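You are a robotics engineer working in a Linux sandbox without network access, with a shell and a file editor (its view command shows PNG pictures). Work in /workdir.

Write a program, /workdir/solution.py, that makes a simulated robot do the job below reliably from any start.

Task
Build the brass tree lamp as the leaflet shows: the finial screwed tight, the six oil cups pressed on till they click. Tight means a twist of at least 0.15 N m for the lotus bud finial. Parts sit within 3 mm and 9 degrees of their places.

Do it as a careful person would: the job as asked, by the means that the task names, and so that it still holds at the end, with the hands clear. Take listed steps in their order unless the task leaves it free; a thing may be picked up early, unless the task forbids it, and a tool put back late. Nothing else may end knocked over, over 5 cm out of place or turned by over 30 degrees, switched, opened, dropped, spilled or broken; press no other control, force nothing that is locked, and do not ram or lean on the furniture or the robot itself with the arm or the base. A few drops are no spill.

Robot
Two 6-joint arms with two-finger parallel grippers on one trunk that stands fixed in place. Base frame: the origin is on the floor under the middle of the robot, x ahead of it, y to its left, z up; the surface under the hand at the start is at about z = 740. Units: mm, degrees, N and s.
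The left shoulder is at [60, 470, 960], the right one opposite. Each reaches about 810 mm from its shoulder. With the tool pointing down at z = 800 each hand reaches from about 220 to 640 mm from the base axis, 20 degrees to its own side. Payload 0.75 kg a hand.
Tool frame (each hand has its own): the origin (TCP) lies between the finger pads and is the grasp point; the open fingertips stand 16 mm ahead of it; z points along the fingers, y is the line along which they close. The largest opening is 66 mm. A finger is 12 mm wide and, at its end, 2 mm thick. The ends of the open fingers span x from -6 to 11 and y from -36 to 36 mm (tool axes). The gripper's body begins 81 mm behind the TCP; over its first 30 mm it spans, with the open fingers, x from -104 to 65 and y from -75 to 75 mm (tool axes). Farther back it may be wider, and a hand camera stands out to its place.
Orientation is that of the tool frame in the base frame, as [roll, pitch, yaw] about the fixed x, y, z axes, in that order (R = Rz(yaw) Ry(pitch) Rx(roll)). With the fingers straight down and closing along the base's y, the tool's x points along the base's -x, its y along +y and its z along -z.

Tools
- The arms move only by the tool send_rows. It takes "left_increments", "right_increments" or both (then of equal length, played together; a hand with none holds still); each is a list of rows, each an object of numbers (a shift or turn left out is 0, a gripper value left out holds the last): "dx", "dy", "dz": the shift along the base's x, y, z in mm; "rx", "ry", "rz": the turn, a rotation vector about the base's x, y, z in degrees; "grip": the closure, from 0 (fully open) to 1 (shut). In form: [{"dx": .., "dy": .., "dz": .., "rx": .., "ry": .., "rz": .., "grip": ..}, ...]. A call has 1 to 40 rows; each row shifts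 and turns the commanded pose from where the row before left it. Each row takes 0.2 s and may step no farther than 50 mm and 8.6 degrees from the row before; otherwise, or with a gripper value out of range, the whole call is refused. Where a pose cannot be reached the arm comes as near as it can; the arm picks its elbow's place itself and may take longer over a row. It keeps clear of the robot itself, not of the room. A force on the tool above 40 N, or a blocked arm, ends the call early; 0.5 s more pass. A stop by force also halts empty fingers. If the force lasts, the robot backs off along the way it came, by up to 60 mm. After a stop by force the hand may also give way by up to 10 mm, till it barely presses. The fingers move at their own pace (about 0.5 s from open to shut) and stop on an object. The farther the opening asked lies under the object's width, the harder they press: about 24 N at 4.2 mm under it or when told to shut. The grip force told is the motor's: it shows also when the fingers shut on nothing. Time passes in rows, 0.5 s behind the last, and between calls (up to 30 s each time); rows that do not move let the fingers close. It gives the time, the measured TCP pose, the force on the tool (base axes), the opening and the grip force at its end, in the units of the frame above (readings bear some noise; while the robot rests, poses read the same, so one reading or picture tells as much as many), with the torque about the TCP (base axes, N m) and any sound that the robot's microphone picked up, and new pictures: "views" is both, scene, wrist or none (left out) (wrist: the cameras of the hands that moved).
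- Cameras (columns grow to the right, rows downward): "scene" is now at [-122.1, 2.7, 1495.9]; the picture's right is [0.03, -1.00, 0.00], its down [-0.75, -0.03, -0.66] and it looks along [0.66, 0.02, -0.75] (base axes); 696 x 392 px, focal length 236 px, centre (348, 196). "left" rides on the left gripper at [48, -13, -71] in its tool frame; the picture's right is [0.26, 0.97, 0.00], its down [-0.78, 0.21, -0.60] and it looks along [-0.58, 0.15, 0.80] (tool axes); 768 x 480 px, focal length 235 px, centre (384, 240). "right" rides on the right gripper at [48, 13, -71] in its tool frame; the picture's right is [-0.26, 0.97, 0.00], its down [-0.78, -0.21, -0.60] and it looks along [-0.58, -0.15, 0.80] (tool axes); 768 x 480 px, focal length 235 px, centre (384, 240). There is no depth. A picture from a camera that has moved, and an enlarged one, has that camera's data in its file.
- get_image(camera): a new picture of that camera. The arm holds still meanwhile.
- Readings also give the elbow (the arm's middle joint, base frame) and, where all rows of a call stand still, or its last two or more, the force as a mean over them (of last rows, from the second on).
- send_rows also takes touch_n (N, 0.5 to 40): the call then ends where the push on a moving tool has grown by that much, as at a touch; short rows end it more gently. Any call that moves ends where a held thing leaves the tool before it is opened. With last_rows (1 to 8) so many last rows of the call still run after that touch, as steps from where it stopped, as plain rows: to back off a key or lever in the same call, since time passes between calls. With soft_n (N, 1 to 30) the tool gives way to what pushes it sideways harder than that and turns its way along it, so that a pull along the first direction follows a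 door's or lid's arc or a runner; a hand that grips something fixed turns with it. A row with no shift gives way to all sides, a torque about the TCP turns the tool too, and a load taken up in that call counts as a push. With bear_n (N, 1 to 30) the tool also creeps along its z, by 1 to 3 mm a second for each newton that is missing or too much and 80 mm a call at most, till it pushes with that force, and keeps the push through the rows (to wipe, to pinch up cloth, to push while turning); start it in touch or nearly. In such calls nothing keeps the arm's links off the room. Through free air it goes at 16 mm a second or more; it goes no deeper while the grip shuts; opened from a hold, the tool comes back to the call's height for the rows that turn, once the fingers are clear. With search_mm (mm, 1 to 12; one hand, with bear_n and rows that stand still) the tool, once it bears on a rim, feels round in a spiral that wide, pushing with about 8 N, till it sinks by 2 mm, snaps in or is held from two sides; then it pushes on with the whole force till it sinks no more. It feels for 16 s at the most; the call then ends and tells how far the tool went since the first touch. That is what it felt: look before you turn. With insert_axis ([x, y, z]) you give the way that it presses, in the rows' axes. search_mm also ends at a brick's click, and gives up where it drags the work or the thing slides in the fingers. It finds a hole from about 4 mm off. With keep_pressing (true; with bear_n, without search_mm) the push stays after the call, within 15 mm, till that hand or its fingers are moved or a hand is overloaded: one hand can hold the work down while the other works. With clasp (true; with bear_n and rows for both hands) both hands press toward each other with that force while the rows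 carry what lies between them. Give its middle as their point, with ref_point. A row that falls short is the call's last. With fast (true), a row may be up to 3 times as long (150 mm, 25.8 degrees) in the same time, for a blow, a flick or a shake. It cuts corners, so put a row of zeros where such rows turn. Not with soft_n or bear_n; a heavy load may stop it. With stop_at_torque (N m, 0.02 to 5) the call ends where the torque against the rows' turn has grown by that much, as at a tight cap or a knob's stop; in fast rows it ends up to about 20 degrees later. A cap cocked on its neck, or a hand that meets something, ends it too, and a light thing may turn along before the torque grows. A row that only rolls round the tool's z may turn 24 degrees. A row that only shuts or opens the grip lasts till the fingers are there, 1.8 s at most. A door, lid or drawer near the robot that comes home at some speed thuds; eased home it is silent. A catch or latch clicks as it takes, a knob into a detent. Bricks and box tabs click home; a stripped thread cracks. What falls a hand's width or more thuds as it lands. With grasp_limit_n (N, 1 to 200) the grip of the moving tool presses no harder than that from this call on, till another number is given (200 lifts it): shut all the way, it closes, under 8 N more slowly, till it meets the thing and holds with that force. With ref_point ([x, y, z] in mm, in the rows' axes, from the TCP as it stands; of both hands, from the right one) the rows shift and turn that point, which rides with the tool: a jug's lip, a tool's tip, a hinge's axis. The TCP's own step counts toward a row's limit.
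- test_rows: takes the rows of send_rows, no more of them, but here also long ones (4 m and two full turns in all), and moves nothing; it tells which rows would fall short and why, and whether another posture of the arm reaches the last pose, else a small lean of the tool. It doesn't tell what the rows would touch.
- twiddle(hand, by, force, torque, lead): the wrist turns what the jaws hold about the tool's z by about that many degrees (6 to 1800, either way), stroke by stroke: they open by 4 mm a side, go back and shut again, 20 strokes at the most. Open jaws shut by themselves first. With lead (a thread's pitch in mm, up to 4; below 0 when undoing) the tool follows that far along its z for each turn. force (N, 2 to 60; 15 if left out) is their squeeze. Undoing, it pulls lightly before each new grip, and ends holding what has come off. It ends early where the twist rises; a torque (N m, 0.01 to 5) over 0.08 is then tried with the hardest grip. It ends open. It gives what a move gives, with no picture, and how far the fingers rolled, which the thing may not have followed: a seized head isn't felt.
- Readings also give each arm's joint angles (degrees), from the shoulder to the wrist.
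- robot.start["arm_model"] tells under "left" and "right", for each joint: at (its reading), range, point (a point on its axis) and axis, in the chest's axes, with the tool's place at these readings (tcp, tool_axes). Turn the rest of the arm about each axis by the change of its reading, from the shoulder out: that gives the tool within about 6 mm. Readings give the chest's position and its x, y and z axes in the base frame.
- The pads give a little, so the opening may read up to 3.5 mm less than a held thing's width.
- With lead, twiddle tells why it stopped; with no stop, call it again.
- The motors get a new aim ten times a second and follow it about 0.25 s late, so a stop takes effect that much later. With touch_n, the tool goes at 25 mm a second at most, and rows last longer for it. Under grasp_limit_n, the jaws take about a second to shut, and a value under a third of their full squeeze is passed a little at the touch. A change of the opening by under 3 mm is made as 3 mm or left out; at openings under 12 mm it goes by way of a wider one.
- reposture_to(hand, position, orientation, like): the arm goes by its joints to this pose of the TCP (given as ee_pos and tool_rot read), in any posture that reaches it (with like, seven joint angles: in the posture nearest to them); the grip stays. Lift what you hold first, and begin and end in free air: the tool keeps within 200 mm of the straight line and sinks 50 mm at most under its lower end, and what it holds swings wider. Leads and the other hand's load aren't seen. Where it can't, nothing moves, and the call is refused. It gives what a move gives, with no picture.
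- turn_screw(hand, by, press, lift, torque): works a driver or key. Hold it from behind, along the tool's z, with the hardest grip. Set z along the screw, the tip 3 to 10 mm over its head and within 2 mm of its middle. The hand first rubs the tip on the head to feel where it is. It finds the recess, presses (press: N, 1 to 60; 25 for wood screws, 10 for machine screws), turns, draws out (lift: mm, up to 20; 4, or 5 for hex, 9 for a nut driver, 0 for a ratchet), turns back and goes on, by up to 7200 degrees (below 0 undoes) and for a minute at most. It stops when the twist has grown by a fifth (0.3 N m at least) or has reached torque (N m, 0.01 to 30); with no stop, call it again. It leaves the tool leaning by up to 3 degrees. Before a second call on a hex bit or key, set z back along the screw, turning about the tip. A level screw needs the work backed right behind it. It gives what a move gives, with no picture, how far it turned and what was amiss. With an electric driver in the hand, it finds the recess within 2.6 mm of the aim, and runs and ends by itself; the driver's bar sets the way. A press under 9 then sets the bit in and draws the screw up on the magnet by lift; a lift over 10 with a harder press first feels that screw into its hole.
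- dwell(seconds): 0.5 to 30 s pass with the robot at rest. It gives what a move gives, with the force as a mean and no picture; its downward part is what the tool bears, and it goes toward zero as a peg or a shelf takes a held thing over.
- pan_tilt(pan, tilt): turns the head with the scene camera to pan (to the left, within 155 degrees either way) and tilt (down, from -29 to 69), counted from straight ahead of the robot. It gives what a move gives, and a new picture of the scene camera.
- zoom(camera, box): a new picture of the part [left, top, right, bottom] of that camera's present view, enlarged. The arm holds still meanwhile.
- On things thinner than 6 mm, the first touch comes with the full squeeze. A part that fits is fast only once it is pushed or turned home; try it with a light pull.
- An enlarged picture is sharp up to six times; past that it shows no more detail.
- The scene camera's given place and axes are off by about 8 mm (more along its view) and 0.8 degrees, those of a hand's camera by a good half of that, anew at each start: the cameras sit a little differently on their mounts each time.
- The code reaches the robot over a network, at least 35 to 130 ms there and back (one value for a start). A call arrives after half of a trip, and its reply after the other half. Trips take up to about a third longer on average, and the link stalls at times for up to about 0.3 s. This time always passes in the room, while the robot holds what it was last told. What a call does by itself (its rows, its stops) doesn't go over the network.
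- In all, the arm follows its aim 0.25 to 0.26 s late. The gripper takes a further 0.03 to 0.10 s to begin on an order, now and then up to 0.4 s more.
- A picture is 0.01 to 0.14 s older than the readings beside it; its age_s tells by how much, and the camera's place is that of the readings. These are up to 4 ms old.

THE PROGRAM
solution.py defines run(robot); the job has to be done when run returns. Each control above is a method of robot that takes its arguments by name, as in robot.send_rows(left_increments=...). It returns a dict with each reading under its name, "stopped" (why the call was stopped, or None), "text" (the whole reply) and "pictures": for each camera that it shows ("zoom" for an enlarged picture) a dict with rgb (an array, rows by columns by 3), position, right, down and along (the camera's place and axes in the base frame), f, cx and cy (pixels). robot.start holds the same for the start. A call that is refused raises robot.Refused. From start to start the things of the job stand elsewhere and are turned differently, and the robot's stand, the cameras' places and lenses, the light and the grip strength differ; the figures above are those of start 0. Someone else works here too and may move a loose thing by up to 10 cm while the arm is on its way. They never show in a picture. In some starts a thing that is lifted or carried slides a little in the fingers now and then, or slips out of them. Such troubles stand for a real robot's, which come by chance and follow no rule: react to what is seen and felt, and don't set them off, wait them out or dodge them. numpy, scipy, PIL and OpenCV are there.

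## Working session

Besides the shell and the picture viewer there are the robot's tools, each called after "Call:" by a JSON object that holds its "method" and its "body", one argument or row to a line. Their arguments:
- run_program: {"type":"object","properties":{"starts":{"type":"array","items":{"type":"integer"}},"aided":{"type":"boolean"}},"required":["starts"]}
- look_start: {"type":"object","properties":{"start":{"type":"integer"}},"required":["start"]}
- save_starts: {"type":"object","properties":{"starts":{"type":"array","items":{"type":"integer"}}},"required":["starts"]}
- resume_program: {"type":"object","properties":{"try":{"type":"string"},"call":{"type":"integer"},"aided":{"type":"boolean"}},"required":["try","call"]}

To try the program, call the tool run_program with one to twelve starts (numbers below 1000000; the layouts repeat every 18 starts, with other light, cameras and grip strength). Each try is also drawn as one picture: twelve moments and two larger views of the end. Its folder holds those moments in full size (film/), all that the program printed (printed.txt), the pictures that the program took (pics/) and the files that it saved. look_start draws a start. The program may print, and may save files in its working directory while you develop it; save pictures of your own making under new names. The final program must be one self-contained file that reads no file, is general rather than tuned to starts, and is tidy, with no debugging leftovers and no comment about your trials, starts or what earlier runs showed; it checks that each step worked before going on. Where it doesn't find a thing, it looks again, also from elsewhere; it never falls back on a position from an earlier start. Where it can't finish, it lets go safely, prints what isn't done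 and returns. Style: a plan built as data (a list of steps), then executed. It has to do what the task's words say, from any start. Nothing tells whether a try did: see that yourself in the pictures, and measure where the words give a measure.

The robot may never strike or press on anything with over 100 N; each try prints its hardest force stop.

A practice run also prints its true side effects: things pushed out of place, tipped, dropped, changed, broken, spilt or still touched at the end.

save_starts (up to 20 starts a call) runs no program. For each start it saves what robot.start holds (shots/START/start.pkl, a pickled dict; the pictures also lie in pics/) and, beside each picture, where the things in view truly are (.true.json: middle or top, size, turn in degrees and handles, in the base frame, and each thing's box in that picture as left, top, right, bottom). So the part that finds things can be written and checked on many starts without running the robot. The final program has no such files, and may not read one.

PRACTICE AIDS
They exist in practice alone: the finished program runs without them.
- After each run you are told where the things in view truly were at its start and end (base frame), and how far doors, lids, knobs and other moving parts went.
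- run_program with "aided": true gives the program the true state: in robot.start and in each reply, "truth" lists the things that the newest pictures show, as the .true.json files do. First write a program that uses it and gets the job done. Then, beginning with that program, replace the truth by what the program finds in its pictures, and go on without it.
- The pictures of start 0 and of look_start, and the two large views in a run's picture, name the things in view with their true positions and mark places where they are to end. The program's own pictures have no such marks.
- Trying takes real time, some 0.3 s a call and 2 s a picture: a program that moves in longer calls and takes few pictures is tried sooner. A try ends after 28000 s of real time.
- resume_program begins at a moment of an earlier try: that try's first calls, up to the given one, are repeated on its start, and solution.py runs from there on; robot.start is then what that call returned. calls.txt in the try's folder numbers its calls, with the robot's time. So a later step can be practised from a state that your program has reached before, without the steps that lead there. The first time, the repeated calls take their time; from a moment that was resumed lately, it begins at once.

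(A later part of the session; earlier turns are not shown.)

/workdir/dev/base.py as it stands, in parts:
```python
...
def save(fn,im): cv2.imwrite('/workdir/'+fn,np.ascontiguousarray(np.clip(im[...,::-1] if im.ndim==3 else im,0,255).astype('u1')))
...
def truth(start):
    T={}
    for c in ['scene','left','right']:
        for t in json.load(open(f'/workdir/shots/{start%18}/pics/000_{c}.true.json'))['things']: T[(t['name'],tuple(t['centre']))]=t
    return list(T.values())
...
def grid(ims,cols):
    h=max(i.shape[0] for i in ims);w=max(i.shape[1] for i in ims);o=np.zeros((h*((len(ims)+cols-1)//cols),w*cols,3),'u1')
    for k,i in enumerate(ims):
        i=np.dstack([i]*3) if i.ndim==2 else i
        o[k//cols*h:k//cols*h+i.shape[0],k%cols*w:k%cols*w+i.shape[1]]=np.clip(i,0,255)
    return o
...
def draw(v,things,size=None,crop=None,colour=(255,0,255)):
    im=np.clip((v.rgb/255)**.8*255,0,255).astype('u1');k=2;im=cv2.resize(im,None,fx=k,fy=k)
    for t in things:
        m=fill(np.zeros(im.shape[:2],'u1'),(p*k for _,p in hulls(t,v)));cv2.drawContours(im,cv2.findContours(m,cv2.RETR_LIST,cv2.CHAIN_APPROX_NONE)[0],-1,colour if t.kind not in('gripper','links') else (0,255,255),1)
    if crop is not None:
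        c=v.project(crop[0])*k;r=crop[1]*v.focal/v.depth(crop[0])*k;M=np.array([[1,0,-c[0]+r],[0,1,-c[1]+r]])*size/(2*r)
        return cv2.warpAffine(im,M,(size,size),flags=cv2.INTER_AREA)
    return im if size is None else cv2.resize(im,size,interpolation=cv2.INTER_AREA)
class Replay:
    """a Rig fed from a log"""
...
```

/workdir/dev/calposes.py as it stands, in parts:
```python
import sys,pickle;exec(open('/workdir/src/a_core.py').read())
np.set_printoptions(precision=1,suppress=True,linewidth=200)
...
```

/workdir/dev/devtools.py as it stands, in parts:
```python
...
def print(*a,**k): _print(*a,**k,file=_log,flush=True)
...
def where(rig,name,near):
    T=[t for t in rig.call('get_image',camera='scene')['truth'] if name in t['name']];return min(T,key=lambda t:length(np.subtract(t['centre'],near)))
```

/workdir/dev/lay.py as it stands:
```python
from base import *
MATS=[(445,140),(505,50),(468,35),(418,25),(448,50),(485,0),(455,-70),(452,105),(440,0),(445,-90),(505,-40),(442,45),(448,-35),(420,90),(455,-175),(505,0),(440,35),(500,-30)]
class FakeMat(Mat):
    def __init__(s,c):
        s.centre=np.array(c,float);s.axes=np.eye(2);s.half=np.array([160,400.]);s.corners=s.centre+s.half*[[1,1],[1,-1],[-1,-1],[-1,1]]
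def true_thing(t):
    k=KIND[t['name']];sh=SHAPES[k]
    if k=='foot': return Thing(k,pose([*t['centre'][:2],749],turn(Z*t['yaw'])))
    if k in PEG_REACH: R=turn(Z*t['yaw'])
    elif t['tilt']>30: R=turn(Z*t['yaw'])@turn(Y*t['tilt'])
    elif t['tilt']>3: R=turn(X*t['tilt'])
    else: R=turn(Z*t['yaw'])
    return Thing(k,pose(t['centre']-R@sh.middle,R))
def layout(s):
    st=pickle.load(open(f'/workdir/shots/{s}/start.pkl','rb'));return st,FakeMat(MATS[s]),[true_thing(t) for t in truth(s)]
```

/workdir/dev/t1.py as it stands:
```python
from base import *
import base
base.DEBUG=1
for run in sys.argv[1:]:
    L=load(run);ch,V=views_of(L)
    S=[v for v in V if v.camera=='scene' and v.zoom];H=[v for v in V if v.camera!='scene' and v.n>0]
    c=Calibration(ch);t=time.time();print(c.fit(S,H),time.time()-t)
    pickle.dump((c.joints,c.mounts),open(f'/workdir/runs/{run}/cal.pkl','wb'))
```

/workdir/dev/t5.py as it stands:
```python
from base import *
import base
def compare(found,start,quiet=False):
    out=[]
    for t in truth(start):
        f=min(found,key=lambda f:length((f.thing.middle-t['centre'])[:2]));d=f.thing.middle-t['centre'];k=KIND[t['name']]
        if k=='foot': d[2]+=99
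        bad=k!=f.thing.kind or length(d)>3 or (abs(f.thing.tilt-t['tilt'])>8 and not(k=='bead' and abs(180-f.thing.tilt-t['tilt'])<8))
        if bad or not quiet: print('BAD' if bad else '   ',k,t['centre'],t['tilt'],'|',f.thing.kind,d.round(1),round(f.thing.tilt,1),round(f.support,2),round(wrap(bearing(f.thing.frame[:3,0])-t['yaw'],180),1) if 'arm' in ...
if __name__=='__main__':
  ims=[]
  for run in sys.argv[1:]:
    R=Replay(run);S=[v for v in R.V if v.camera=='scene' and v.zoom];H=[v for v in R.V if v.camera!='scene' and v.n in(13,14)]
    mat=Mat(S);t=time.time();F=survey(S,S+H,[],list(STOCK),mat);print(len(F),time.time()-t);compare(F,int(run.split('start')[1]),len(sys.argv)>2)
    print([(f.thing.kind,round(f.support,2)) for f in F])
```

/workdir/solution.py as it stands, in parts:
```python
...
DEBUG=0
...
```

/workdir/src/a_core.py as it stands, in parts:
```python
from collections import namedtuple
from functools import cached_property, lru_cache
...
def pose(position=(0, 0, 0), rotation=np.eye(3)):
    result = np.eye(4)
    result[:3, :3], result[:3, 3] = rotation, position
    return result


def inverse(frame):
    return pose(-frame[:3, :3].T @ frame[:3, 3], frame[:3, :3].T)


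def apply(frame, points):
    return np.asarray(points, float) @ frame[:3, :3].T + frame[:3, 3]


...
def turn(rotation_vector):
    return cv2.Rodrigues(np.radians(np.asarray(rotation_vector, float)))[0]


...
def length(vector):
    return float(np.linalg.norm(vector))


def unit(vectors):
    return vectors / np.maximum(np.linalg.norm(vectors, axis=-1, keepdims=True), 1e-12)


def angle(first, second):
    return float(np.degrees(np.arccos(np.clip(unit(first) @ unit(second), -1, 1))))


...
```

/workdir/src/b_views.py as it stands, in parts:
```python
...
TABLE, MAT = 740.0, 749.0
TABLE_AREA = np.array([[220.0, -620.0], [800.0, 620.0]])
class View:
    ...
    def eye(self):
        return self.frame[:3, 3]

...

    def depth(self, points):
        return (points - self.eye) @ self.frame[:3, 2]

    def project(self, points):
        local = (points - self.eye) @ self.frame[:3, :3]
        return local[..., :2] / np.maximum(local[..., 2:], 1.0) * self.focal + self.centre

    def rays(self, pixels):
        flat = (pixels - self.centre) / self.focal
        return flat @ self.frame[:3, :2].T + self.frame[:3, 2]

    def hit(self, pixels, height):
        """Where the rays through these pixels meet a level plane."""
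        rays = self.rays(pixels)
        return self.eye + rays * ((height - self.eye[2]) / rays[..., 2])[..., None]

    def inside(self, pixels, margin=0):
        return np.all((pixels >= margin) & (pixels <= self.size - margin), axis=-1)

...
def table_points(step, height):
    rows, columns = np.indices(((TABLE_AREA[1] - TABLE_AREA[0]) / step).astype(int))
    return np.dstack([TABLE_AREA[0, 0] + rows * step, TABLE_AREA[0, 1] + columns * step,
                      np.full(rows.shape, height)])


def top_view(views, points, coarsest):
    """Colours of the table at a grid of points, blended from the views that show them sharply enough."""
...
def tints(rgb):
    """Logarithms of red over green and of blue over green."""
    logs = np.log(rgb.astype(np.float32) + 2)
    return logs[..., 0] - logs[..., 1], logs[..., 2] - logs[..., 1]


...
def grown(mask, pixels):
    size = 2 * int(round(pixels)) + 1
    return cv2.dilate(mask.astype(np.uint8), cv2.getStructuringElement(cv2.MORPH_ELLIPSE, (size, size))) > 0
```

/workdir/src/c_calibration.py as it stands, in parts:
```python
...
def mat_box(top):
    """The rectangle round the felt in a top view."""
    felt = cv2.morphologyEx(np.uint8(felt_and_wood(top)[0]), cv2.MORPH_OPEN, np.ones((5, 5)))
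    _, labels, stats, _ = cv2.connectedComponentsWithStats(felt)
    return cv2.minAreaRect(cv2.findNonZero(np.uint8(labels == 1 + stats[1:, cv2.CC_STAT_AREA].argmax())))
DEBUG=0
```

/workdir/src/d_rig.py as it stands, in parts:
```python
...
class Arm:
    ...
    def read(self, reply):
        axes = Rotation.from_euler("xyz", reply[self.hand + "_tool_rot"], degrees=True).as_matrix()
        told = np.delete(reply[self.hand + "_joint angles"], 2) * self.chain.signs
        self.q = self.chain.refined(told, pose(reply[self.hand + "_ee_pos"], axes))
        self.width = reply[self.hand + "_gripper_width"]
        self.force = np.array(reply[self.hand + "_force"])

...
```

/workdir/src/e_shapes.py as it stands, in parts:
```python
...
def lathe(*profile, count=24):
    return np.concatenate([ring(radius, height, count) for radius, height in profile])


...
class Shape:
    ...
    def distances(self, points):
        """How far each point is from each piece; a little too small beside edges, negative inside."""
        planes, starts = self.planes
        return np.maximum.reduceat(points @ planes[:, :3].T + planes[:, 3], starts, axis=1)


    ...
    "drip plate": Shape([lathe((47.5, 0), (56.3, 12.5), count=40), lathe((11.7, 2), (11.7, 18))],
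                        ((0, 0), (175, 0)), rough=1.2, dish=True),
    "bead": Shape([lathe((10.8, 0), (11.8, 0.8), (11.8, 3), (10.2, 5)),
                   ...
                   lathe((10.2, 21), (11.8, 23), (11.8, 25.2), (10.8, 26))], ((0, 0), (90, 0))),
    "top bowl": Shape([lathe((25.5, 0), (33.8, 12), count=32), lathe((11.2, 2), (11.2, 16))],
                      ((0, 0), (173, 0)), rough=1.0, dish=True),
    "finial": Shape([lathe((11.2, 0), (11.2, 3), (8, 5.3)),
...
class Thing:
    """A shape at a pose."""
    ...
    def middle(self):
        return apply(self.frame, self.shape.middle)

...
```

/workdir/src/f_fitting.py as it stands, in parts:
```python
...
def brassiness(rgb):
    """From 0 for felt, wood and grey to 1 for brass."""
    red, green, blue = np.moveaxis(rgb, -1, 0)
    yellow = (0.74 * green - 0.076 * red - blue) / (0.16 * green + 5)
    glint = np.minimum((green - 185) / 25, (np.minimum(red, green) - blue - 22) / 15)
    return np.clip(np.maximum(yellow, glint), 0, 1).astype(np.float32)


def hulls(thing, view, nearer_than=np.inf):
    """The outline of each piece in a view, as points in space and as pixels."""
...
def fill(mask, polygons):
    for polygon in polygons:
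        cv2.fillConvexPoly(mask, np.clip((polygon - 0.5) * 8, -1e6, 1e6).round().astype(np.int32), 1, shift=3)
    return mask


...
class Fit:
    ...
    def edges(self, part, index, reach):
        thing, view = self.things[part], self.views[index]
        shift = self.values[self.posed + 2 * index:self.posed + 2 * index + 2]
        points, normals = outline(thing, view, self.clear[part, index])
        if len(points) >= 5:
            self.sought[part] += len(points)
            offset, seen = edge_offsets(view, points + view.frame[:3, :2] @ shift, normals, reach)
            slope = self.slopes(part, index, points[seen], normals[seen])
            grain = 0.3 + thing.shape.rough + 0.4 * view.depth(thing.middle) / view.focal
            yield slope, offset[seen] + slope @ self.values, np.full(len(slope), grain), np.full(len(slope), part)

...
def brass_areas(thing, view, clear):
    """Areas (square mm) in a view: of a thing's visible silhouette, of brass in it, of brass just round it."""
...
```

```bash
cd /workdir; cat > src/g_survey.py <<'E'


# ---------------------------------------------------------------- finding the parts on the table

SURVEY_STEP, SURVEY_HEIGHT = 2.0, 758.0


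class Mat:
    def __init__(self, scene_views):
        box = mat_box(top_view(scene_views, table_points(2.0, MAT), 8))
        corners = TABLE_AREA[0] + 2.0 * cv2.boxPoints(box)[:, ::-1].astype(float)
        self.centre, sides = corners.mean(axis=0), corners[[1, 3]] - corners[0]
        self.axes, self.half = unit(sides), np.linalg.norm(sides, axis=1) / 2 + 3
        outline = self.centre + (self.half * [[1, 1], [1, -1], [-1, -1], [-1, 1]]) @ self.axes
        self.piece = np.array([[x, y, z] for x, y in outline for z in (TABLE - 50, MAT)])

    def inset(self, points):
        """How far inside the mat's edge points lie."""
        return (self.half - np.abs((points[..., :2] - self.centre) @ self.axes.T)).min(axis=-1)

    def floor(self, points):
        return np.where(self.inset(points) > 0, MAT, TABLE)

    def lay(self, shape, spot, axes):
        """The pose of a shape that lies with its middle over a spot."""
        lowest = ((shape.corners - shape.middle) @ axes[2]).min()
        return pose(np.array([*spot[:2], self.floor(np.asarray(spot)) - lowest]) - axes @ shape.middle, axes)

    def gap(self, thing):
        """How far a thing's lowest point is above what it lies on."""
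        corners = thing.corners()
        return (corners[:, 2] - self.floor(corners)).min()

    def straddled_by(self, thing):
        insets = self.inset(thing.corners())
        return insets.min() < 4 and insets.max() > -4


def find_leaflet(scene_views, mat):
    """A wedge round the leaflet, which stands behind the mat and leans away from the robot."""
    points = table_points(2.0, TABLE)
    colours = top_view(scene_views, points, 8)
    red, blue = tints(colours)
    white = (np.abs(red) < 0.14) & (blue > -0.3) & (colours[..., 1] > 0.9 * np.median(colours[mat.inset(points) > 0, 1]))
    white &= (points[..., 0] > mat.centre[0]) & (mat.inset(points) < 0) & (np.abs(points[..., 1] - mat.centre[1]) < 330)
    white = cv2.morphologyEx(np.uint8(white), cv2.MORPH_OPEN, np.ones((4, 4)))
    columns = np.flatnonzero(white.sum(axis=0) > 8)
    if len(columns) < 40:
        return []
    x, y, _ = points[white.argmax(axis=0)[columns], columns].T
    slope = np.median((x[30:] - x[:-30]) / (y[30:] - y[:-30]))
    front = np.median(x - slope * y)
    ends = y[np.abs(x - slope * y - front) < 6][[0, -1]] + [-15, 15]
    return [np.array([[front + slope * end + back, end, height]
                      for end in ends for back, height in ((-5, TABLE), (45, 985), (250, TABLE))])]


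def ways_to_lie(thing):
    """For each way that a part can lie, the axes at each yaw that looks different."""
    for pitch, roll in thing.shape.rests:
        if thing.kind in PEG_REACH:
            yaws = np.arange(0, 180, 400 / thing.shape.radius)
        else:
            yaws = np.arange(0, 180 if thing.kind == "bead" else 360, 24) if 0 < pitch < 170 else [0]
        yield [turn(Z * yaw) @ turn(Y * pitch) @ turn(X * roll) for yaw in yaws]


def flattened(things, view, origin):
    """The outlines of things as cells (column, row) of a top view."""
    return [((view.hit(pixels, SURVEY_HEIGHT)[:, :2] - origin) / SURVEY_STEP + 0.5)[:, ::-1]
            for thing in things for _, pixels in hulls(thing, view) if view.rays(pixels)[:, 2].max() < -0.1]


def best_match(thing, view, evidence, origin):
    """Slides a thing over a top view: its best score, and where its middle is then."""
    flats = flattened([thing], view, origin)
    low, high = np.floor(np.concatenate(flats).min(axis=0)), np.ceil(np.concatenate(flats).max(axis=0))
    stamp = fill(np.zeros((high - low + 1)[::-1].astype(int), np.uint8), [flat - low for flat in flats])
    if np.any(np.array(stamp.shape) > evidence.shape):
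        return -np.inf, thing.middle
    _, score, _, cell = cv2.minMaxLoc(cv2.matchTemplate(evidence, stamp.astype(np.float32), cv2.TM_CCORR))
    return score, thing.middle + [*((cell - low)[::-1] * SURVEY_STEP), 0]


def rest_fit(thing, views, others, mat):
    """Fits a part that lies on the table, where at the mat's edge it may lean; returns it with its merit."""
    on_edge = mat.straddled_by(thing)
    tilt = 15 if on_edge else 4 if thing.tilt > 20 else 0.3
    fit = Fit([(thing, [5, 5, 6 if on_edge else 1.2, tilt, tilt, 20])], views, others,
              (8, 6, 4, 3, 2, 1.2) if on_edge else (6, 4, 2, 1.2))
    seen, brass, beside = sum((brass_areas(fit.thing, views[index], clear) for (_, index), clear in fit.clear.items()),
                              np.zeros(3))
    fit.merit = fit.support ** 0.5 * max(2.5 * brass - 1.5 * seen - beside, 0)
    if abs(mat.gap(fit.thing)) > (6 if on_edge else 4):
        fit.merit *= 0.6
    if (fit.thing.tilt > 35) != (thing.kind == "finial"):
        fit.merit *= 0.92
    return fit


def sharpest(views, point, count):
    """The views that show a place on the table best."""
    clear = [view for view in views if view.depth(point) > 25 and view.inside(view.project(point), 10)
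             and angle(view.eye - point, Z) < 70 and not view.hides(point)]
    return sorted(clear, key=lambda view: length(point - view.eye) / view.focal)[:count]


def identify(spot, view, evidence, origin, views, others, kinds, mat):
    """The fit of the kind of part, and way to lie, that explains a patch of brass best."""
    guesses = []
    for kind in kinds:
        shape = SHAPES[kind]
        for turns in ways_to_lie(Thing(kind, np.eye(4))):
            matches = sorted(((*best_match(Thing(kind, mat.lay(shape, spot, axes)), view, evidence, origin), axes)
                              for axes in turns), key=lambda match: -match[0])
            guesses += [(score, Thing(kind, mat.lay(shape, middle, axes))) for score, middle, axes in matches[:2]]
    least = max(0.6 * max(score for score, _ in guesses), 40)
    fits = [rest_fit(thing, views, others, mat) for score, thing in guesses if score > least]
    if DEBUG>1: print('   ',[(f.thing.kind,round(f.thing.tilt),round(f.support,2),round(f.merit)) for f in sorted(fits,key=lambda f:-f.merit)[:5]])
    return max(fits, key=lambda fit: fit.merit, default=None)


def survey(spotters, helpers, known, wanted, mat, blind=()):
    """Finds wanted parts (a Counter of kinds) as brass that the known things don't explain.

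    The spotters are pictures from one place; the helpers, from other places, serve to tell parts apart."""
    points, view = table_points(SURVEY_STEP, SURVEY_HEIGHT), spotters[0]
    colours = top_view(spotters, points, 3 * SURVEY_STEP)
    brass, unseen = brassiness(colours), colours.sum(axis=-1) == 0

    def shadow(things, margin):
        return grown(fill(np.zeros(brass.shape, np.uint8), flattened(things, view, TABLE_AREA[0])), margin)

    found, tried, known = [], np.zeros(brass.shape, bool), list(known)
    unseen |= shadow(view.robot + list(blind), 1)
    while kinds := list(wanted - Counter(thing.kind for thing in found)):
        evidence = np.where(shadow(known, 1) | unseen, -0.15, 2 * brass - 1).astype(np.float32)
        solid = cv2.morphologyEx(np.uint8((evidence > 0) & ~tried), cv2.MORPH_OPEN, np.ones((2, 2)))
        count, labels, stats, centres = cv2.connectedComponentsWithStats(solid)
        if count < 2 or stats[1:, cv2.CC_STAT_AREA].max() < 60:
            break
        label = 1 + stats[1:, cv2.CC_STAT_AREA].argmax()
        left, top, wide, high, _ = stats[label]
        row, column = max(top - 30, 0), max(left - 30, 0)
        window = np.s_[row:top + high + 30, column:left + wide + 30]
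        spot = np.append(TABLE_AREA[0] + centres[label, ::-1] * SURVEY_STEP, SURVEY_HEIGHT)
        views = sorted(spotters, key=lambda view: np.abs(view.project(spot) / view.size - 0.5).max())[:1]
        fit = identify(spot, view, np.where(grown(labels[window] == label, 3), evidence[window],
                                            np.minimum(evidence[window], 0.2)),
                       TABLE_AREA[0] + np.array([row, column]) * SURVEY_STEP,
                       views + sharpest(helpers, spot, 3), known, kinds, mat)
        if DEBUG: print(stats[label,4],fit and (fit.thing.kind,fit.thing.middle.round(),round(fit.thing.tilt),round(fit.support,2),fit.sought))
        if fit and fit.support > 0.3 and fit.merit > 0 and (shadow([fit.thing], 1) & (labels == label)).sum() > 30:
            found.append(fit.thing)
            known += [fit.thing] + [Thing("rod", fit.thing.frame, ROD)] * (fit.thing.kind == "foot")
        else:
            tried |= labels == label
    return found
E
python3 - <<'E'
p='/workdir/src/a_core.py';s=open(p).read()
s=s.replace("from collections import namedtuple","from collections import Counter, namedtuple");open(p,'w').write(s)
p='/workdir/src/b_views.py';s=open(p).read()
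s=s.replace('''    def depth(self, points):''','''    def hides(self, point):
        """Whether the robot stands between the camera and a point."""
        ray = np.linspace(self.eye + 15 * unit(point - self.eye), point, 120)
        return any(body.shape.distances(apply(inverse(body.frame), ray)).min() < 0 for body in self.robot)

    def depth(self, points):''');open(p,'w').write(s)
p='/workdir/dev/t5.py';s=open(p).read()
s=s.replace("f.thing.","f.").replace(",round(f.support,2),round(wrap",",round(wrap").replace("length(d)>3","length(d-OFF)>3").replace("    out=[]\n","    OFF=np.median([min(found,key=lambda f:length((f.middle-t['centre'])[:2])).middle-t['centre'] for t in truth(start)],0);print('off',OFF)\n")
s=s[:s.index("if __name__")]+'''STOCK=Counter({"foot": 1, "drip plate": 1, "long arm": 1, "middle arm": 1, "short arm": 1, "top bowl": 1,"cup": 6, "bead": 4, "finial": 1})
if __name__=='__main__':
  for run in sys.argv[1:]:
    R=Replay(run);S=[v for v in R.V if v.camera=='scene' and v.zoom][:6];H=[v for v in R.V if v.camera!='scene' and not v.zoom][:22]
    mat=Mat(S);lf=find_leaflet(S,mat);print(run,mat.centre,mat.half,lf[0][[0,3]].round().tolist())
    for HH in (H,[]):
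        t=time.time();F=survey(S,HH,[],STOCK,mat,[Thing('leaflet',np.eye(4),Shape(lf))]);print(len(F),round(time.time()-t));compare(F,int(run.split('start')[1]),True)
'''
open(p,'w').write(s)
E
cd dev; python3 t5.py 007_start3 007_start5 > /tmp/a 2>&1 & cd /workdir/dev; python3 t5.py 007_start10 007_start16 > /tmp/b 2>&1; wait; cat /tmp/a /tmp/b
```

```text
007_start3 [427.41  26.7 ] [159.87 389.54] [[649.0, -223.0, 740.0], [619.0, 229.0, 740.0]]
17 5
off [-1.77 -1.53  0.52]
BAD drip plate [516.0, -144.0, 758.0] 0 | drip plate [-4.  -3.6 -0.2] 0.1 
17 3
off [-1.53 -1.4   0.72]
BAD drip plate [516.0, -144.0, 758.0] 0 | drip plate [-4.5 -1.3  0.1] 0.0 
BAD bead [277.0, 310.0, 762.0] 0 | bead [-2.  -2.4  2.4] 11.2 
BAD top bowl [530.0, -305.0, 757.0] 0 | top bowl [-5.6 -1.1  0.3] 0.1 
007_start5 [500.  14.] [389. 159.] [[753.0, -191.0, 740.0], [708.0, 261.0, 740.0]]
16 8
off [ 0.59 -1.12 -0.12]
BAD long arm [510.0, 145.0, 761.0] 0 | bead [-1.3  0.7 -0.9] 92.5 -9.5
BAD bead [349.0, 269.0, 762.0] 0 | bead [105.8  36.1   0. ] 0.0 
16 5
off [-0.01 -0.85  0.3 ]
BAD long arm [510.0, 145.0, 761.0] 0 | finial [-0.3 -1.5  0.5] 118.9 3.4
BAD bead [349.0, 269.0, 762.0] 0 | bead [104.8  36.3  -0. ] 0.0 
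BAD finial [584.0, -368.0, 762.0] 90 | bead [-3.4  8.4  0.8] 89.3 
007_start10 [502. -36.] [159. 389.] [[685.0, -247.0, 740.0], [715.0, 205.0, 740.0]]
16 8
off [ 2.91 -0.36  0.1 ]
BAD bead [369.0, 83.0, 762.0] 0 | foot [ 106.2 -127.2    4.5] 0.3 
BAD middle arm [525.0, 165.0, 761.0] 0 | bead [ 1.6  3.4 -2.1] 91.3 -7.3
BAD top bowl [636.0, -408.0, 757.0] 0 | top bowl [ 5.9 -0.6 -1.3] 0.8 
16 5
off [ 3.6  -0.4   0.52]
BAD bead [369.0, 83.0, 762.0] 0 | foot [ 105.9 -127.4    3.6] 0.0 
BAD bead [512.0, 352.0, 762.0] 0 | bead [ 8.5  3.8 -7.3] 3.5 
BAD middle arm [525.0, 165.0, 761.0] 0 | finial [ 9.  -0.7  1.2] 90.0 62.4
BAD finial [471.0, -449.0, 753.0] 90 | bead [ 2.  -7.3  0.4] 89.2 
007_start16 [489.04 237.41] [192.51 159.12] [[727.0, -105.0, 740.0], [694.0, 217.0, 740.0]]
16 9
off [-6.07  1.61 -3.01]
BAD foot [414.0, 34.0, 864.0] 0 | foot [-6.5  1.   1.9] 0.9 
BAD drip plate [588.0, -57.0, 758.0] 0 | drip plate [-4.5 -1.6 -7.6] 0.2 
BAD bead [355.0, 151.0, 762.0] 0 | bead [15.3 66.   0.4] 0.0 
BAD long arm [507.0, 170.0, 761.0] 0 | bead [-6.9  4.  -0.8] 91.3 19.5
BAD middle arm [537.0, 257.0, 761.0] 0 | middle arm [-7.3  2.8  0.5] 0.1 -0.2
BAD bead [539.0, 378.0, 762.0] 0 | bead [-7.9  1.4  1.1] 0.0 
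BAD short arm [620.0, 316.0, 761.0] 0 | short arm [-6.3  2.1  1. ] 0.4 -0.0
BAD bead [377.0, 215.0, 762.0] 0 | bead [-6.7  2.   0.4] 0.0 
BAD top bowl [529.0, -355.0, 756.0] 20 | top bowl [-5.1  0.4 -8.7] 0.1 
BAD finial [611.0, -338.0, 762.0] 90 | finial [-6.9 -2.2 -7.8] 124.8 
BAD cup [521.0, -212.0, 762.0] 0 | cup [-2.7  3.4 -6.4] 0.0 
BAD cup [484.0, -152.0, 762.0] 0 | cup [-1.1 -1.6 -7.9] 0.0 
BAD cup [544.0, -266.0, 762.0] 0 | cup [-3.5  2.6 -5.8] 0.0 
16 6
off [-3.69  0.83 -3.47]
BAD foot [414.0, 34.0, 864.0] 0 | foot [-8.1  1.   1.7] 0.2 
BAD drip plate [588.0, -57.0, 758.0] 0 | drip plate [-0.5  1.1 -8.7] 0.1 
BAD bead [355.0, 151.0, 762.0] 0 | bead [14.5 65.6  0.2] 0.0 
BAD long arm [507.0, 170.0, 761.0] 0 | finial [-1.8  1.   1.2] 90.2 -36.5
BAD bead [590.0, 475.0, 753.0] 0 | bead [-7.9  0.   0.2] 0.0 
BAD middle arm [537.0, 257.0, 761.0] 0 | middle arm [-7.2  1.7  0.6] 0.0 -0.2
BAD bead [539.0, 378.0, 762.0] 0 | bead [-7.6  1.   0. ] 0.0 
BAD short arm [620.0, 316.0, 761.0] 0 | short arm [-8.4  0.7  2.2] 1.3 -0.7
BAD bead [377.0, 215.0, 762.0] 0 | bead [-7.5  1.6  0.2] 0.0 
BAD top bowl [529.0, -355.0, 756.0] 20 | top bowl [ 3.5 -7.1 -6.6] 166.9 
BAD finial [611.0, -338.0, 762.0] 90 | bead [-7.8 -5.9 -8.6] 90.2 
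BAD cup [521.0, -212.0, 762.0] 0 | cup [ 2.2 -0.8 -8.3] 0.0 
BAD cup [674.0, -282.0, 754.0] 0 | cup [-5.6  0.9 -0.3] 0.0 
BAD cup [416.0, -328.0, 762.0] 0 | cup [ 1.4 -2.7 -8.3] 0.0 
BAD cup [484.0, -152.0, 762.0] 0 | cup [ 2.3 -2.6 -8.3] 0.0 
BAD cup [544.0, -266.0, 762.0] 0 | cup [ 2.7 -1.7 -8.2] 0.0 
```

```bash
cd /workdir; python3 - <<'E'
p='src/c_calibration.py';s=open(p).read()
s=s.replace('''    return cv2.minAreaRect(cv2.findNonZero(np.uint8(labels == 1 + stats[1:, cv2.CC_STAT_AREA].argmax())))''','''    areas = stats[1:, cv2.CC_STAT_AREA]
    return cv2.minAreaRect(cv2.findNonZero(np.uint8(np.isin(labels, 1 + np.flatnonzero(areas > 0.03 * areas.sum())))))''')
open(p,'w').write(s)
E
cd dev; python3 t1.py 007_start16 | tail -2 | cut -c1-400; cat > t14.py <<'E'
from base import *
ims=[]
for run in sys.argv[1:]:
    R=Replay(run);S=[v for v in R.V if v.camera=='scene' and v.zoom][:6]
    c=top_view(S,table_points(2.,758),6)[240:20:-1,560:250:-1];ims+=[cv2.resize(c,None,fx=2,fy=2),cv2.resize(brassiness(c)*255,None,fx=2,fy=2)]
save('m.png',grid(ims,2))
E
python3 t14.py 007_start5 007_start10
```

```text
1.2 grain [58, 75, 48, 48, 86, 81, 188, 175, 146, 159, 132, 148, 176, 159, 36, 35, 55, 38, 116, 108, 74, 73] 0.9989302800563165 0.7990063233965673 [ 0.04 -0.39  0.75  0.15  0.89 -0.41] [-0.55 -0.49  0.85  1.77  0.51 -0.71] [-3.58 -1.05 -2.05 -0.54  0.11  0.11] [-5.04 -2.57 12.84  0.45 -0.18 -0.2 ] [-1.62 10.25 -2.2   0.75  0.05 -0.25]
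{'left': np.int64(10), 'right': np.int64(11)} 10.023641347885132
```

View /workdir/m.png

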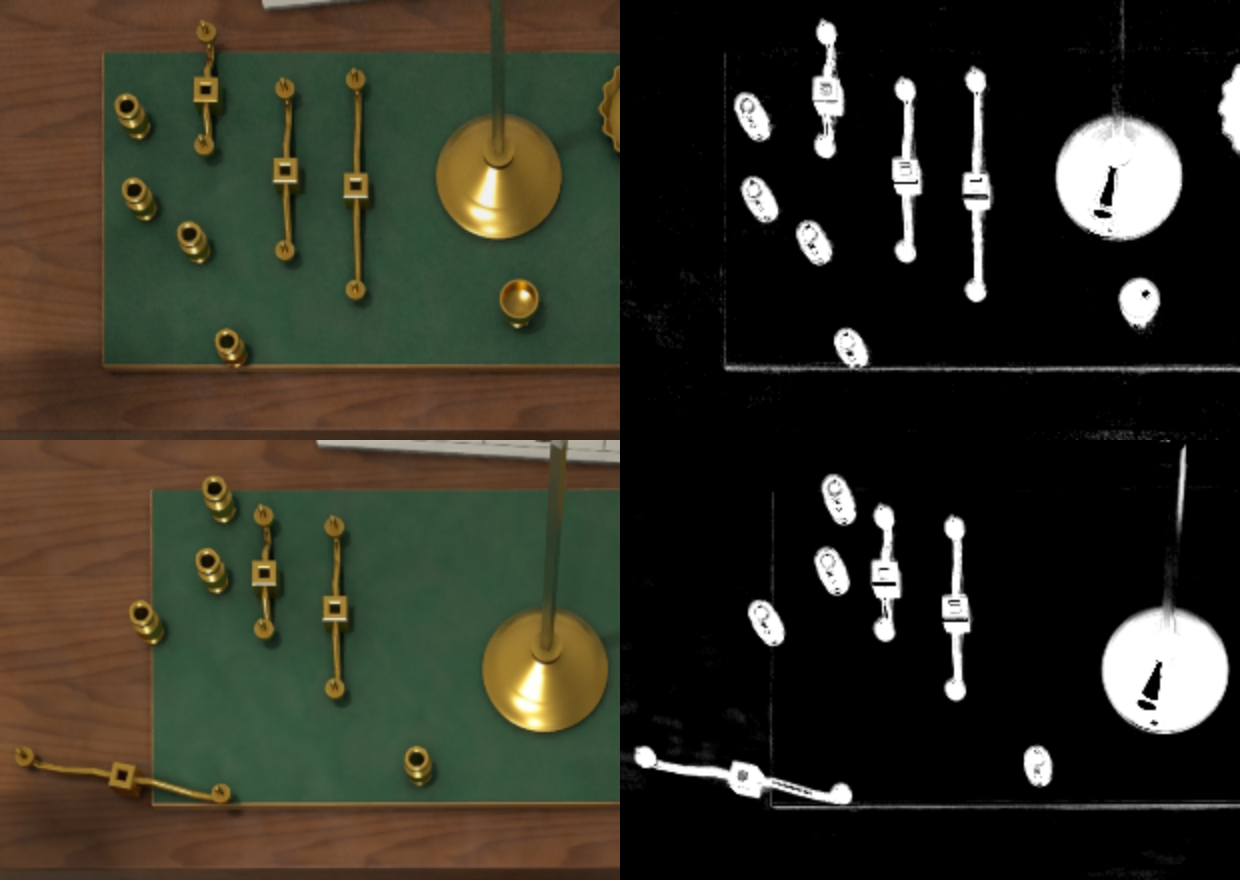

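```bash
cd /workdir; python3 - <<'E'
p='src/g_survey.py';s=open(p).read()
s=s.replace("brass, unseen = brassiness(colours), colours.sum(axis=-1) == 0","brass = cv2.morphologyEx(brassiness(colours), cv2.MORPH_CLOSE, np.ones((3, 3)))\n    unseen = colours.sum(axis=-1) == 0")
s=s.replace("row, column = max(top - 30, 0), max(left - 30, 0)","row, column = max(top - 45, 0), max(left - 45, 0)").replace("top + high + 30, column:left + wide + 30]","top + high + 45, column:left + wide + 45]").replace("evidence[window], 0.2)","evidence[window], 0.4)")
s=s.replace("cv2.MORPH_OPEN, np.ones((2, 2)))","cv2.MORPH_OPEN, np.ones((3, 3)))")
open(p,'w').write(s)
E
cd dev; python3 t5.py 007_start3 007_start5 > /tmp/a 2>&1 & cd /workdir/dev; python3 t5.py 007_start10 007_start16 > /tmp/b 2>&1; wait; cat /tmp/a /tmp/b
```

```text
007_start3 [427.41  26.7 ] [159.87 389.54] [[649.0, -223.0, 740.0], [619.0, 229.0, 740.0]]
17 3
off [-1.44 -1.7   0.42]
BAD drip plate [516.0, -144.0, 758.0] 0 | drip plate [-3.8 -3.6 -0.1] 0.1 
17 2
off [-1.52 -1.39  0.71]
BAD drip plate [516.0, -144.0, 758.0] 0 | drip plate [-4.5 -1.2  0.1] 0.0 
BAD bead [277.0, 310.0, 762.0] 0 | bead [-2.1 -2.4  2.6] 10.3 
BAD top bowl [530.0, -305.0, 757.0] 0 | top bowl [-5.5 -1.5  0.2] 0.1 
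007_start5 [500.  14.] [389. 159.] [[753.0, -191.0, 740.0], [708.0, 261.0, 740.0]]
16 6
off [ 0.64 -1.25 -0.25]
BAD long arm [510.0, 145.0, 761.0] 0 | bead [-1.4  0.8 -1.1] 92.9 -4.9
BAD bead [349.0, 269.0, 762.0] 0 | bead [105.8  36.1   0. ] 0.0 
16 4
off [ 0.61 -0.87  0.11]
BAD long arm [510.0, 145.0, 761.0] 0 | finial [ 5.7 -1.1  1.2] 90.5 15.6
BAD bead [454.0, 306.0, 762.0] 0 | bead [42.8 52.7  0. ] 0.0 
BAD bead [349.0, 269.0, 762.0] 0 | bead [147.8  89.7   0. ] 0.0 
BAD finial [584.0, -368.0, 762.0] 90 | bead [-2.3  7.2 -0.2] 42.6 
007_start10 [502. -36.] [159. 389.] [[685.0, -247.0, 740.0], [715.0, 205.0, 740.0]]
17 4
off [ 2.91 -0.4   0.13]
BAD top bowl [636.0, -408.0, 757.0] 0 | top bowl [ 5.8 -0.5 -1.2] 0.8 
17 2
off [ 3.46 -0.2   0.53]
BAD bead [369.0, 83.0, 762.0] 0 | foot [ 105.7 -127.4    3.6] 0.1 
BAD bead [512.0, 352.0, 762.0] 0 | bead [ 8.7  3.9 -7.8] 1.4 
BAD finial [471.0, -449.0, 753.0] 90 | bead [ 1.  -8.5  0.4] 89.1 
007_start16 [490.59  40.94] [389.4  159.67] [[740.0, -233.0, 740.0], [695.0, 217.0, 740.0]]
17 4
off [-6.56  1.33  0.29]
17 2
off [-7.27  1.5   0.57]
BAD bead [355.0, 151.0, 762.0] 0 | bead [-8.6  0.8  3.4] 10.8 
BAD top bowl [529.0, -355.0, 756.0] 20 | top bowl [-0.8 -2.5 -6.2] 18.4 
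BAD cup [674.0, -282.0, 754.0] 0 | cup [-6.7  1.   0.7] 8.5 
BAD cup [416.0, -328.0, 762.0] 0 | cup [-8.1  2.6  4.3] 3.1 
```

```bash
cd /workdir/dev; cat > t15.py <<'E'
from t5 import *
from lay import true_thing
run=sys.argv[1];R=Replay(run);S=[v for v in R.V if v.camera=='scene' and v.zoom][:6];H=[v for v in R.V if v.camera!='scene' and not v.zoom][:22]
mat=Mat(S);base.DEBUG=2;F=survey(S,[],[],STOCK,mat,[Thing('leaflet',np.eye(4),Shape(find_leaflet(S,mat)))])
E
python3 t15.py 007_start5 | grep -B1 -E "51[0-9]\.,|58[0-9]\., -3"| cut -c1-260 | sed 's/np.float64//g'
cat > t16.py <<'E'
from t5 import *
from lay import true_thing
res={};ims=[]
for run in ('007_start3','007_start5','007_start10','007_start16'):
    R=Replay(run);S=[v for v in R.V if v.camera=='scene' and v.zoom][:6];H=[v for v in R.V if v.camera!='scene' and not v.zoom][:22]
    mat=Mat(S);F=survey(S,H,[],STOCK,mat,[Thing('leaflet',np.eye(4),Shape(find_leaflet(S,mat)))])
    for k in('drip plate','top bowl','finial'):
        t=[f for f in F if f.kind==k][0]
        if run in('007_start3','007_start10'): ims+=[draw(v,[t],200,(t.middle,t.shape.radius*1.25)) for v in sharpest(S,t.middle,1)+sharpest(H,t.middle,2)]
save('m.png',grid(ims,6))
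E
python3 t16.py
```

```text
    [('finial', 91, (0.47), 250), ('finial', 119, (0.46), 244), ('finial', 89, (0.46), 241), ('bead', 90, (0.41), 225), ('bead', 90, (0.41), 223)]
411 ('finial', array([516., 144., 762.]), 91, (0.47), array([83.]))
--
    [('bead', 43, (0.53), 428), ('bead', 87, (0.55), 426), ('bead', 88, (0.54), 410), ('cup', 73, (0.44), 231), ('cup', 73, (0.45), 220)]
327 ('bead', array([ 582., -361.,  762.]), 43, (0.53), array([78.]))
```

View /workdir/m.png

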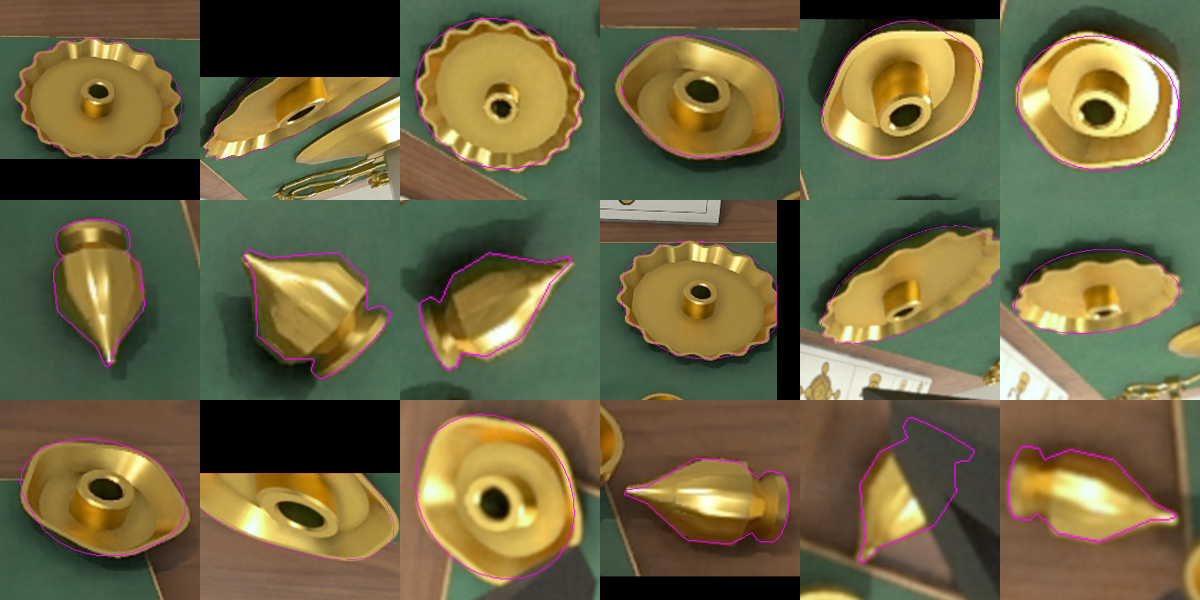

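```bash
cd /workdir; python3 - <<'E'
p='src/g_survey.py';s=open(p).read()
s=s.replace("max(top - 45, 0), max(left - 45, 0)","max(top - 70, 0), max(left - 70, 0)").replace("top + high + 45, column:left + wide + 45]","top + high + 70, column:left + wide + 70]")
s=s.replace('''        else:
            yaws = np.arange(0, 180 if thing.kind == "bead" else 360, 24) if 0 < pitch < 170 else [0]
''','''        elif 0 < pitch < 170:
            yaws = np.arange(0, 180 if thing.kind == "bead" else 360, 24)
        else:
            yaws = np.arange(0, 72, 12) if thing.kind == "top bowl" else [0]
''')
open(p,'w').write(s)
p='src/e_shapes.py';s=open(p).read()
s=s.replace('''    "top bowl": Shape([lathe((25.5, 0), (33.8, 12), count=32), lathe((11.2, 2), (11.2, 16))],
                      ((0, 0), (173, 0)), rough=1.0, dish=True),''','''    "top bowl": Shape([np.concatenate([lathe((25.5, 0)), lathe((33.8 + 2.3 * np.cos(np.arange(40) * np.pi / 4), 12),
                                                               count=40)]), lathe((11.2, 2), (11.2, 16))],
                      ((0, 0), (173, 0)), rough=0.4, dish=True),''').replace("rough=1.2, dish=True","rough=1.8, dish=True")
open(p,'w').write(s)
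p='src/f_fitting.py';s=open(p).read()
s=s.replace("shift, normals, reach)","shift, normals,\n                                        reach + 1.5 * thing.shape.rough)")
open(p,'w').write(s)
E
cd dev; python3 t5.py 007_start3 007_start5 > /tmp/a 2>&1 & cd /workdir/dev; python3 t5.py 007_start10 007_start16 > /tmp/b 2>&1; wait; cat /tmp/a /tmp/b
```

```text
007_start3 [427.41  26.7 ] [159.87 389.54] [[649.0, -223.0, 740.0], [619.0, 229.0, 740.0]]
17 3
off [-1.57 -1.7   0.42]
BAD drip plate [516.0, -144.0, 758.0] 0 | drip plate [-3.7 -3.7 -0. ] 0.1 
17 2
off [-1.52 -1.22  0.71]
BAD drip plate [516.0, -144.0, 758.0] 0 | drip plate [-4.6 -1.2  0.2] 0.1 
BAD bead [277.0, 310.0, 762.0] 0 | bead [-2.1 -2.4  2.6] 10.3 
BAD top bowl [530.0, -305.0, 757.0] 0 | top bowl [-4.7 -0.9  0.3] 0.1 
007_start5 [500.  14.] [389. 159.] [[753.0, -191.0, 740.0], [708.0, 261.0, 740.0]]
17 4
off [ 0.65 -1.34 -0.14]
BAD top bowl [584.0, -285.0, 757.0] 0 | top bowl [-0.8 -3.7  1.5] 0.1 
17 3
off [ 0.5  -0.77  0.16]
BAD bead [349.0, 269.0, 762.0] 0 | bead [104.8  36.2   0. ] 0.0 
007_start10 [502. -36.] [159. 389.] [[685.0, -247.0, 740.0], [715.0, 205.0, 740.0]]
17 4
off [ 2.91 -0.26  0.12]
17 2
off [ 3.08 -0.17  0.61]
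BAD bead [369.0, 83.0, 762.0] 0 | foot [ 106.  -127.3    3.5] 0.0 
BAD long arm [363.0, 378.0, 756.0] 4 | long arm [ 3.7  1.5 -1.8] 3.3 0.8
BAD bead [512.0, 352.0, 762.0] 0 | bead [ 8.7  3.9 -7.8] 1.4 
BAD finial [471.0, -449.0, 753.0] 90 | bead [ 1.  -8.5  0.4] 89.1 
007_start16 [490.59  40.94] [389.4  159.67] [[740.0, -233.0, 740.0], [695.0, 217.0, 740.0]]
17 4
off [-6.56  1.34  0.28]
17 2
off [-7.27  1.51  0.57]
BAD bead [355.0, 151.0, 762.0] 0 | bead [-8.6  0.8  3.4] 10.8 
BAD top bowl [529.0, -355.0, 756.0] 20 | top bowl [-1.9 -2.4 -5.8] 19.7 
BAD cup [674.0, -282.0, 754.0] 0 | cup [-6.7  1.   0.7] 8.4 
BAD cup [416.0, -328.0, 762.0] 0 | cup [-7.7  2.5  3.7] 1.3 
```

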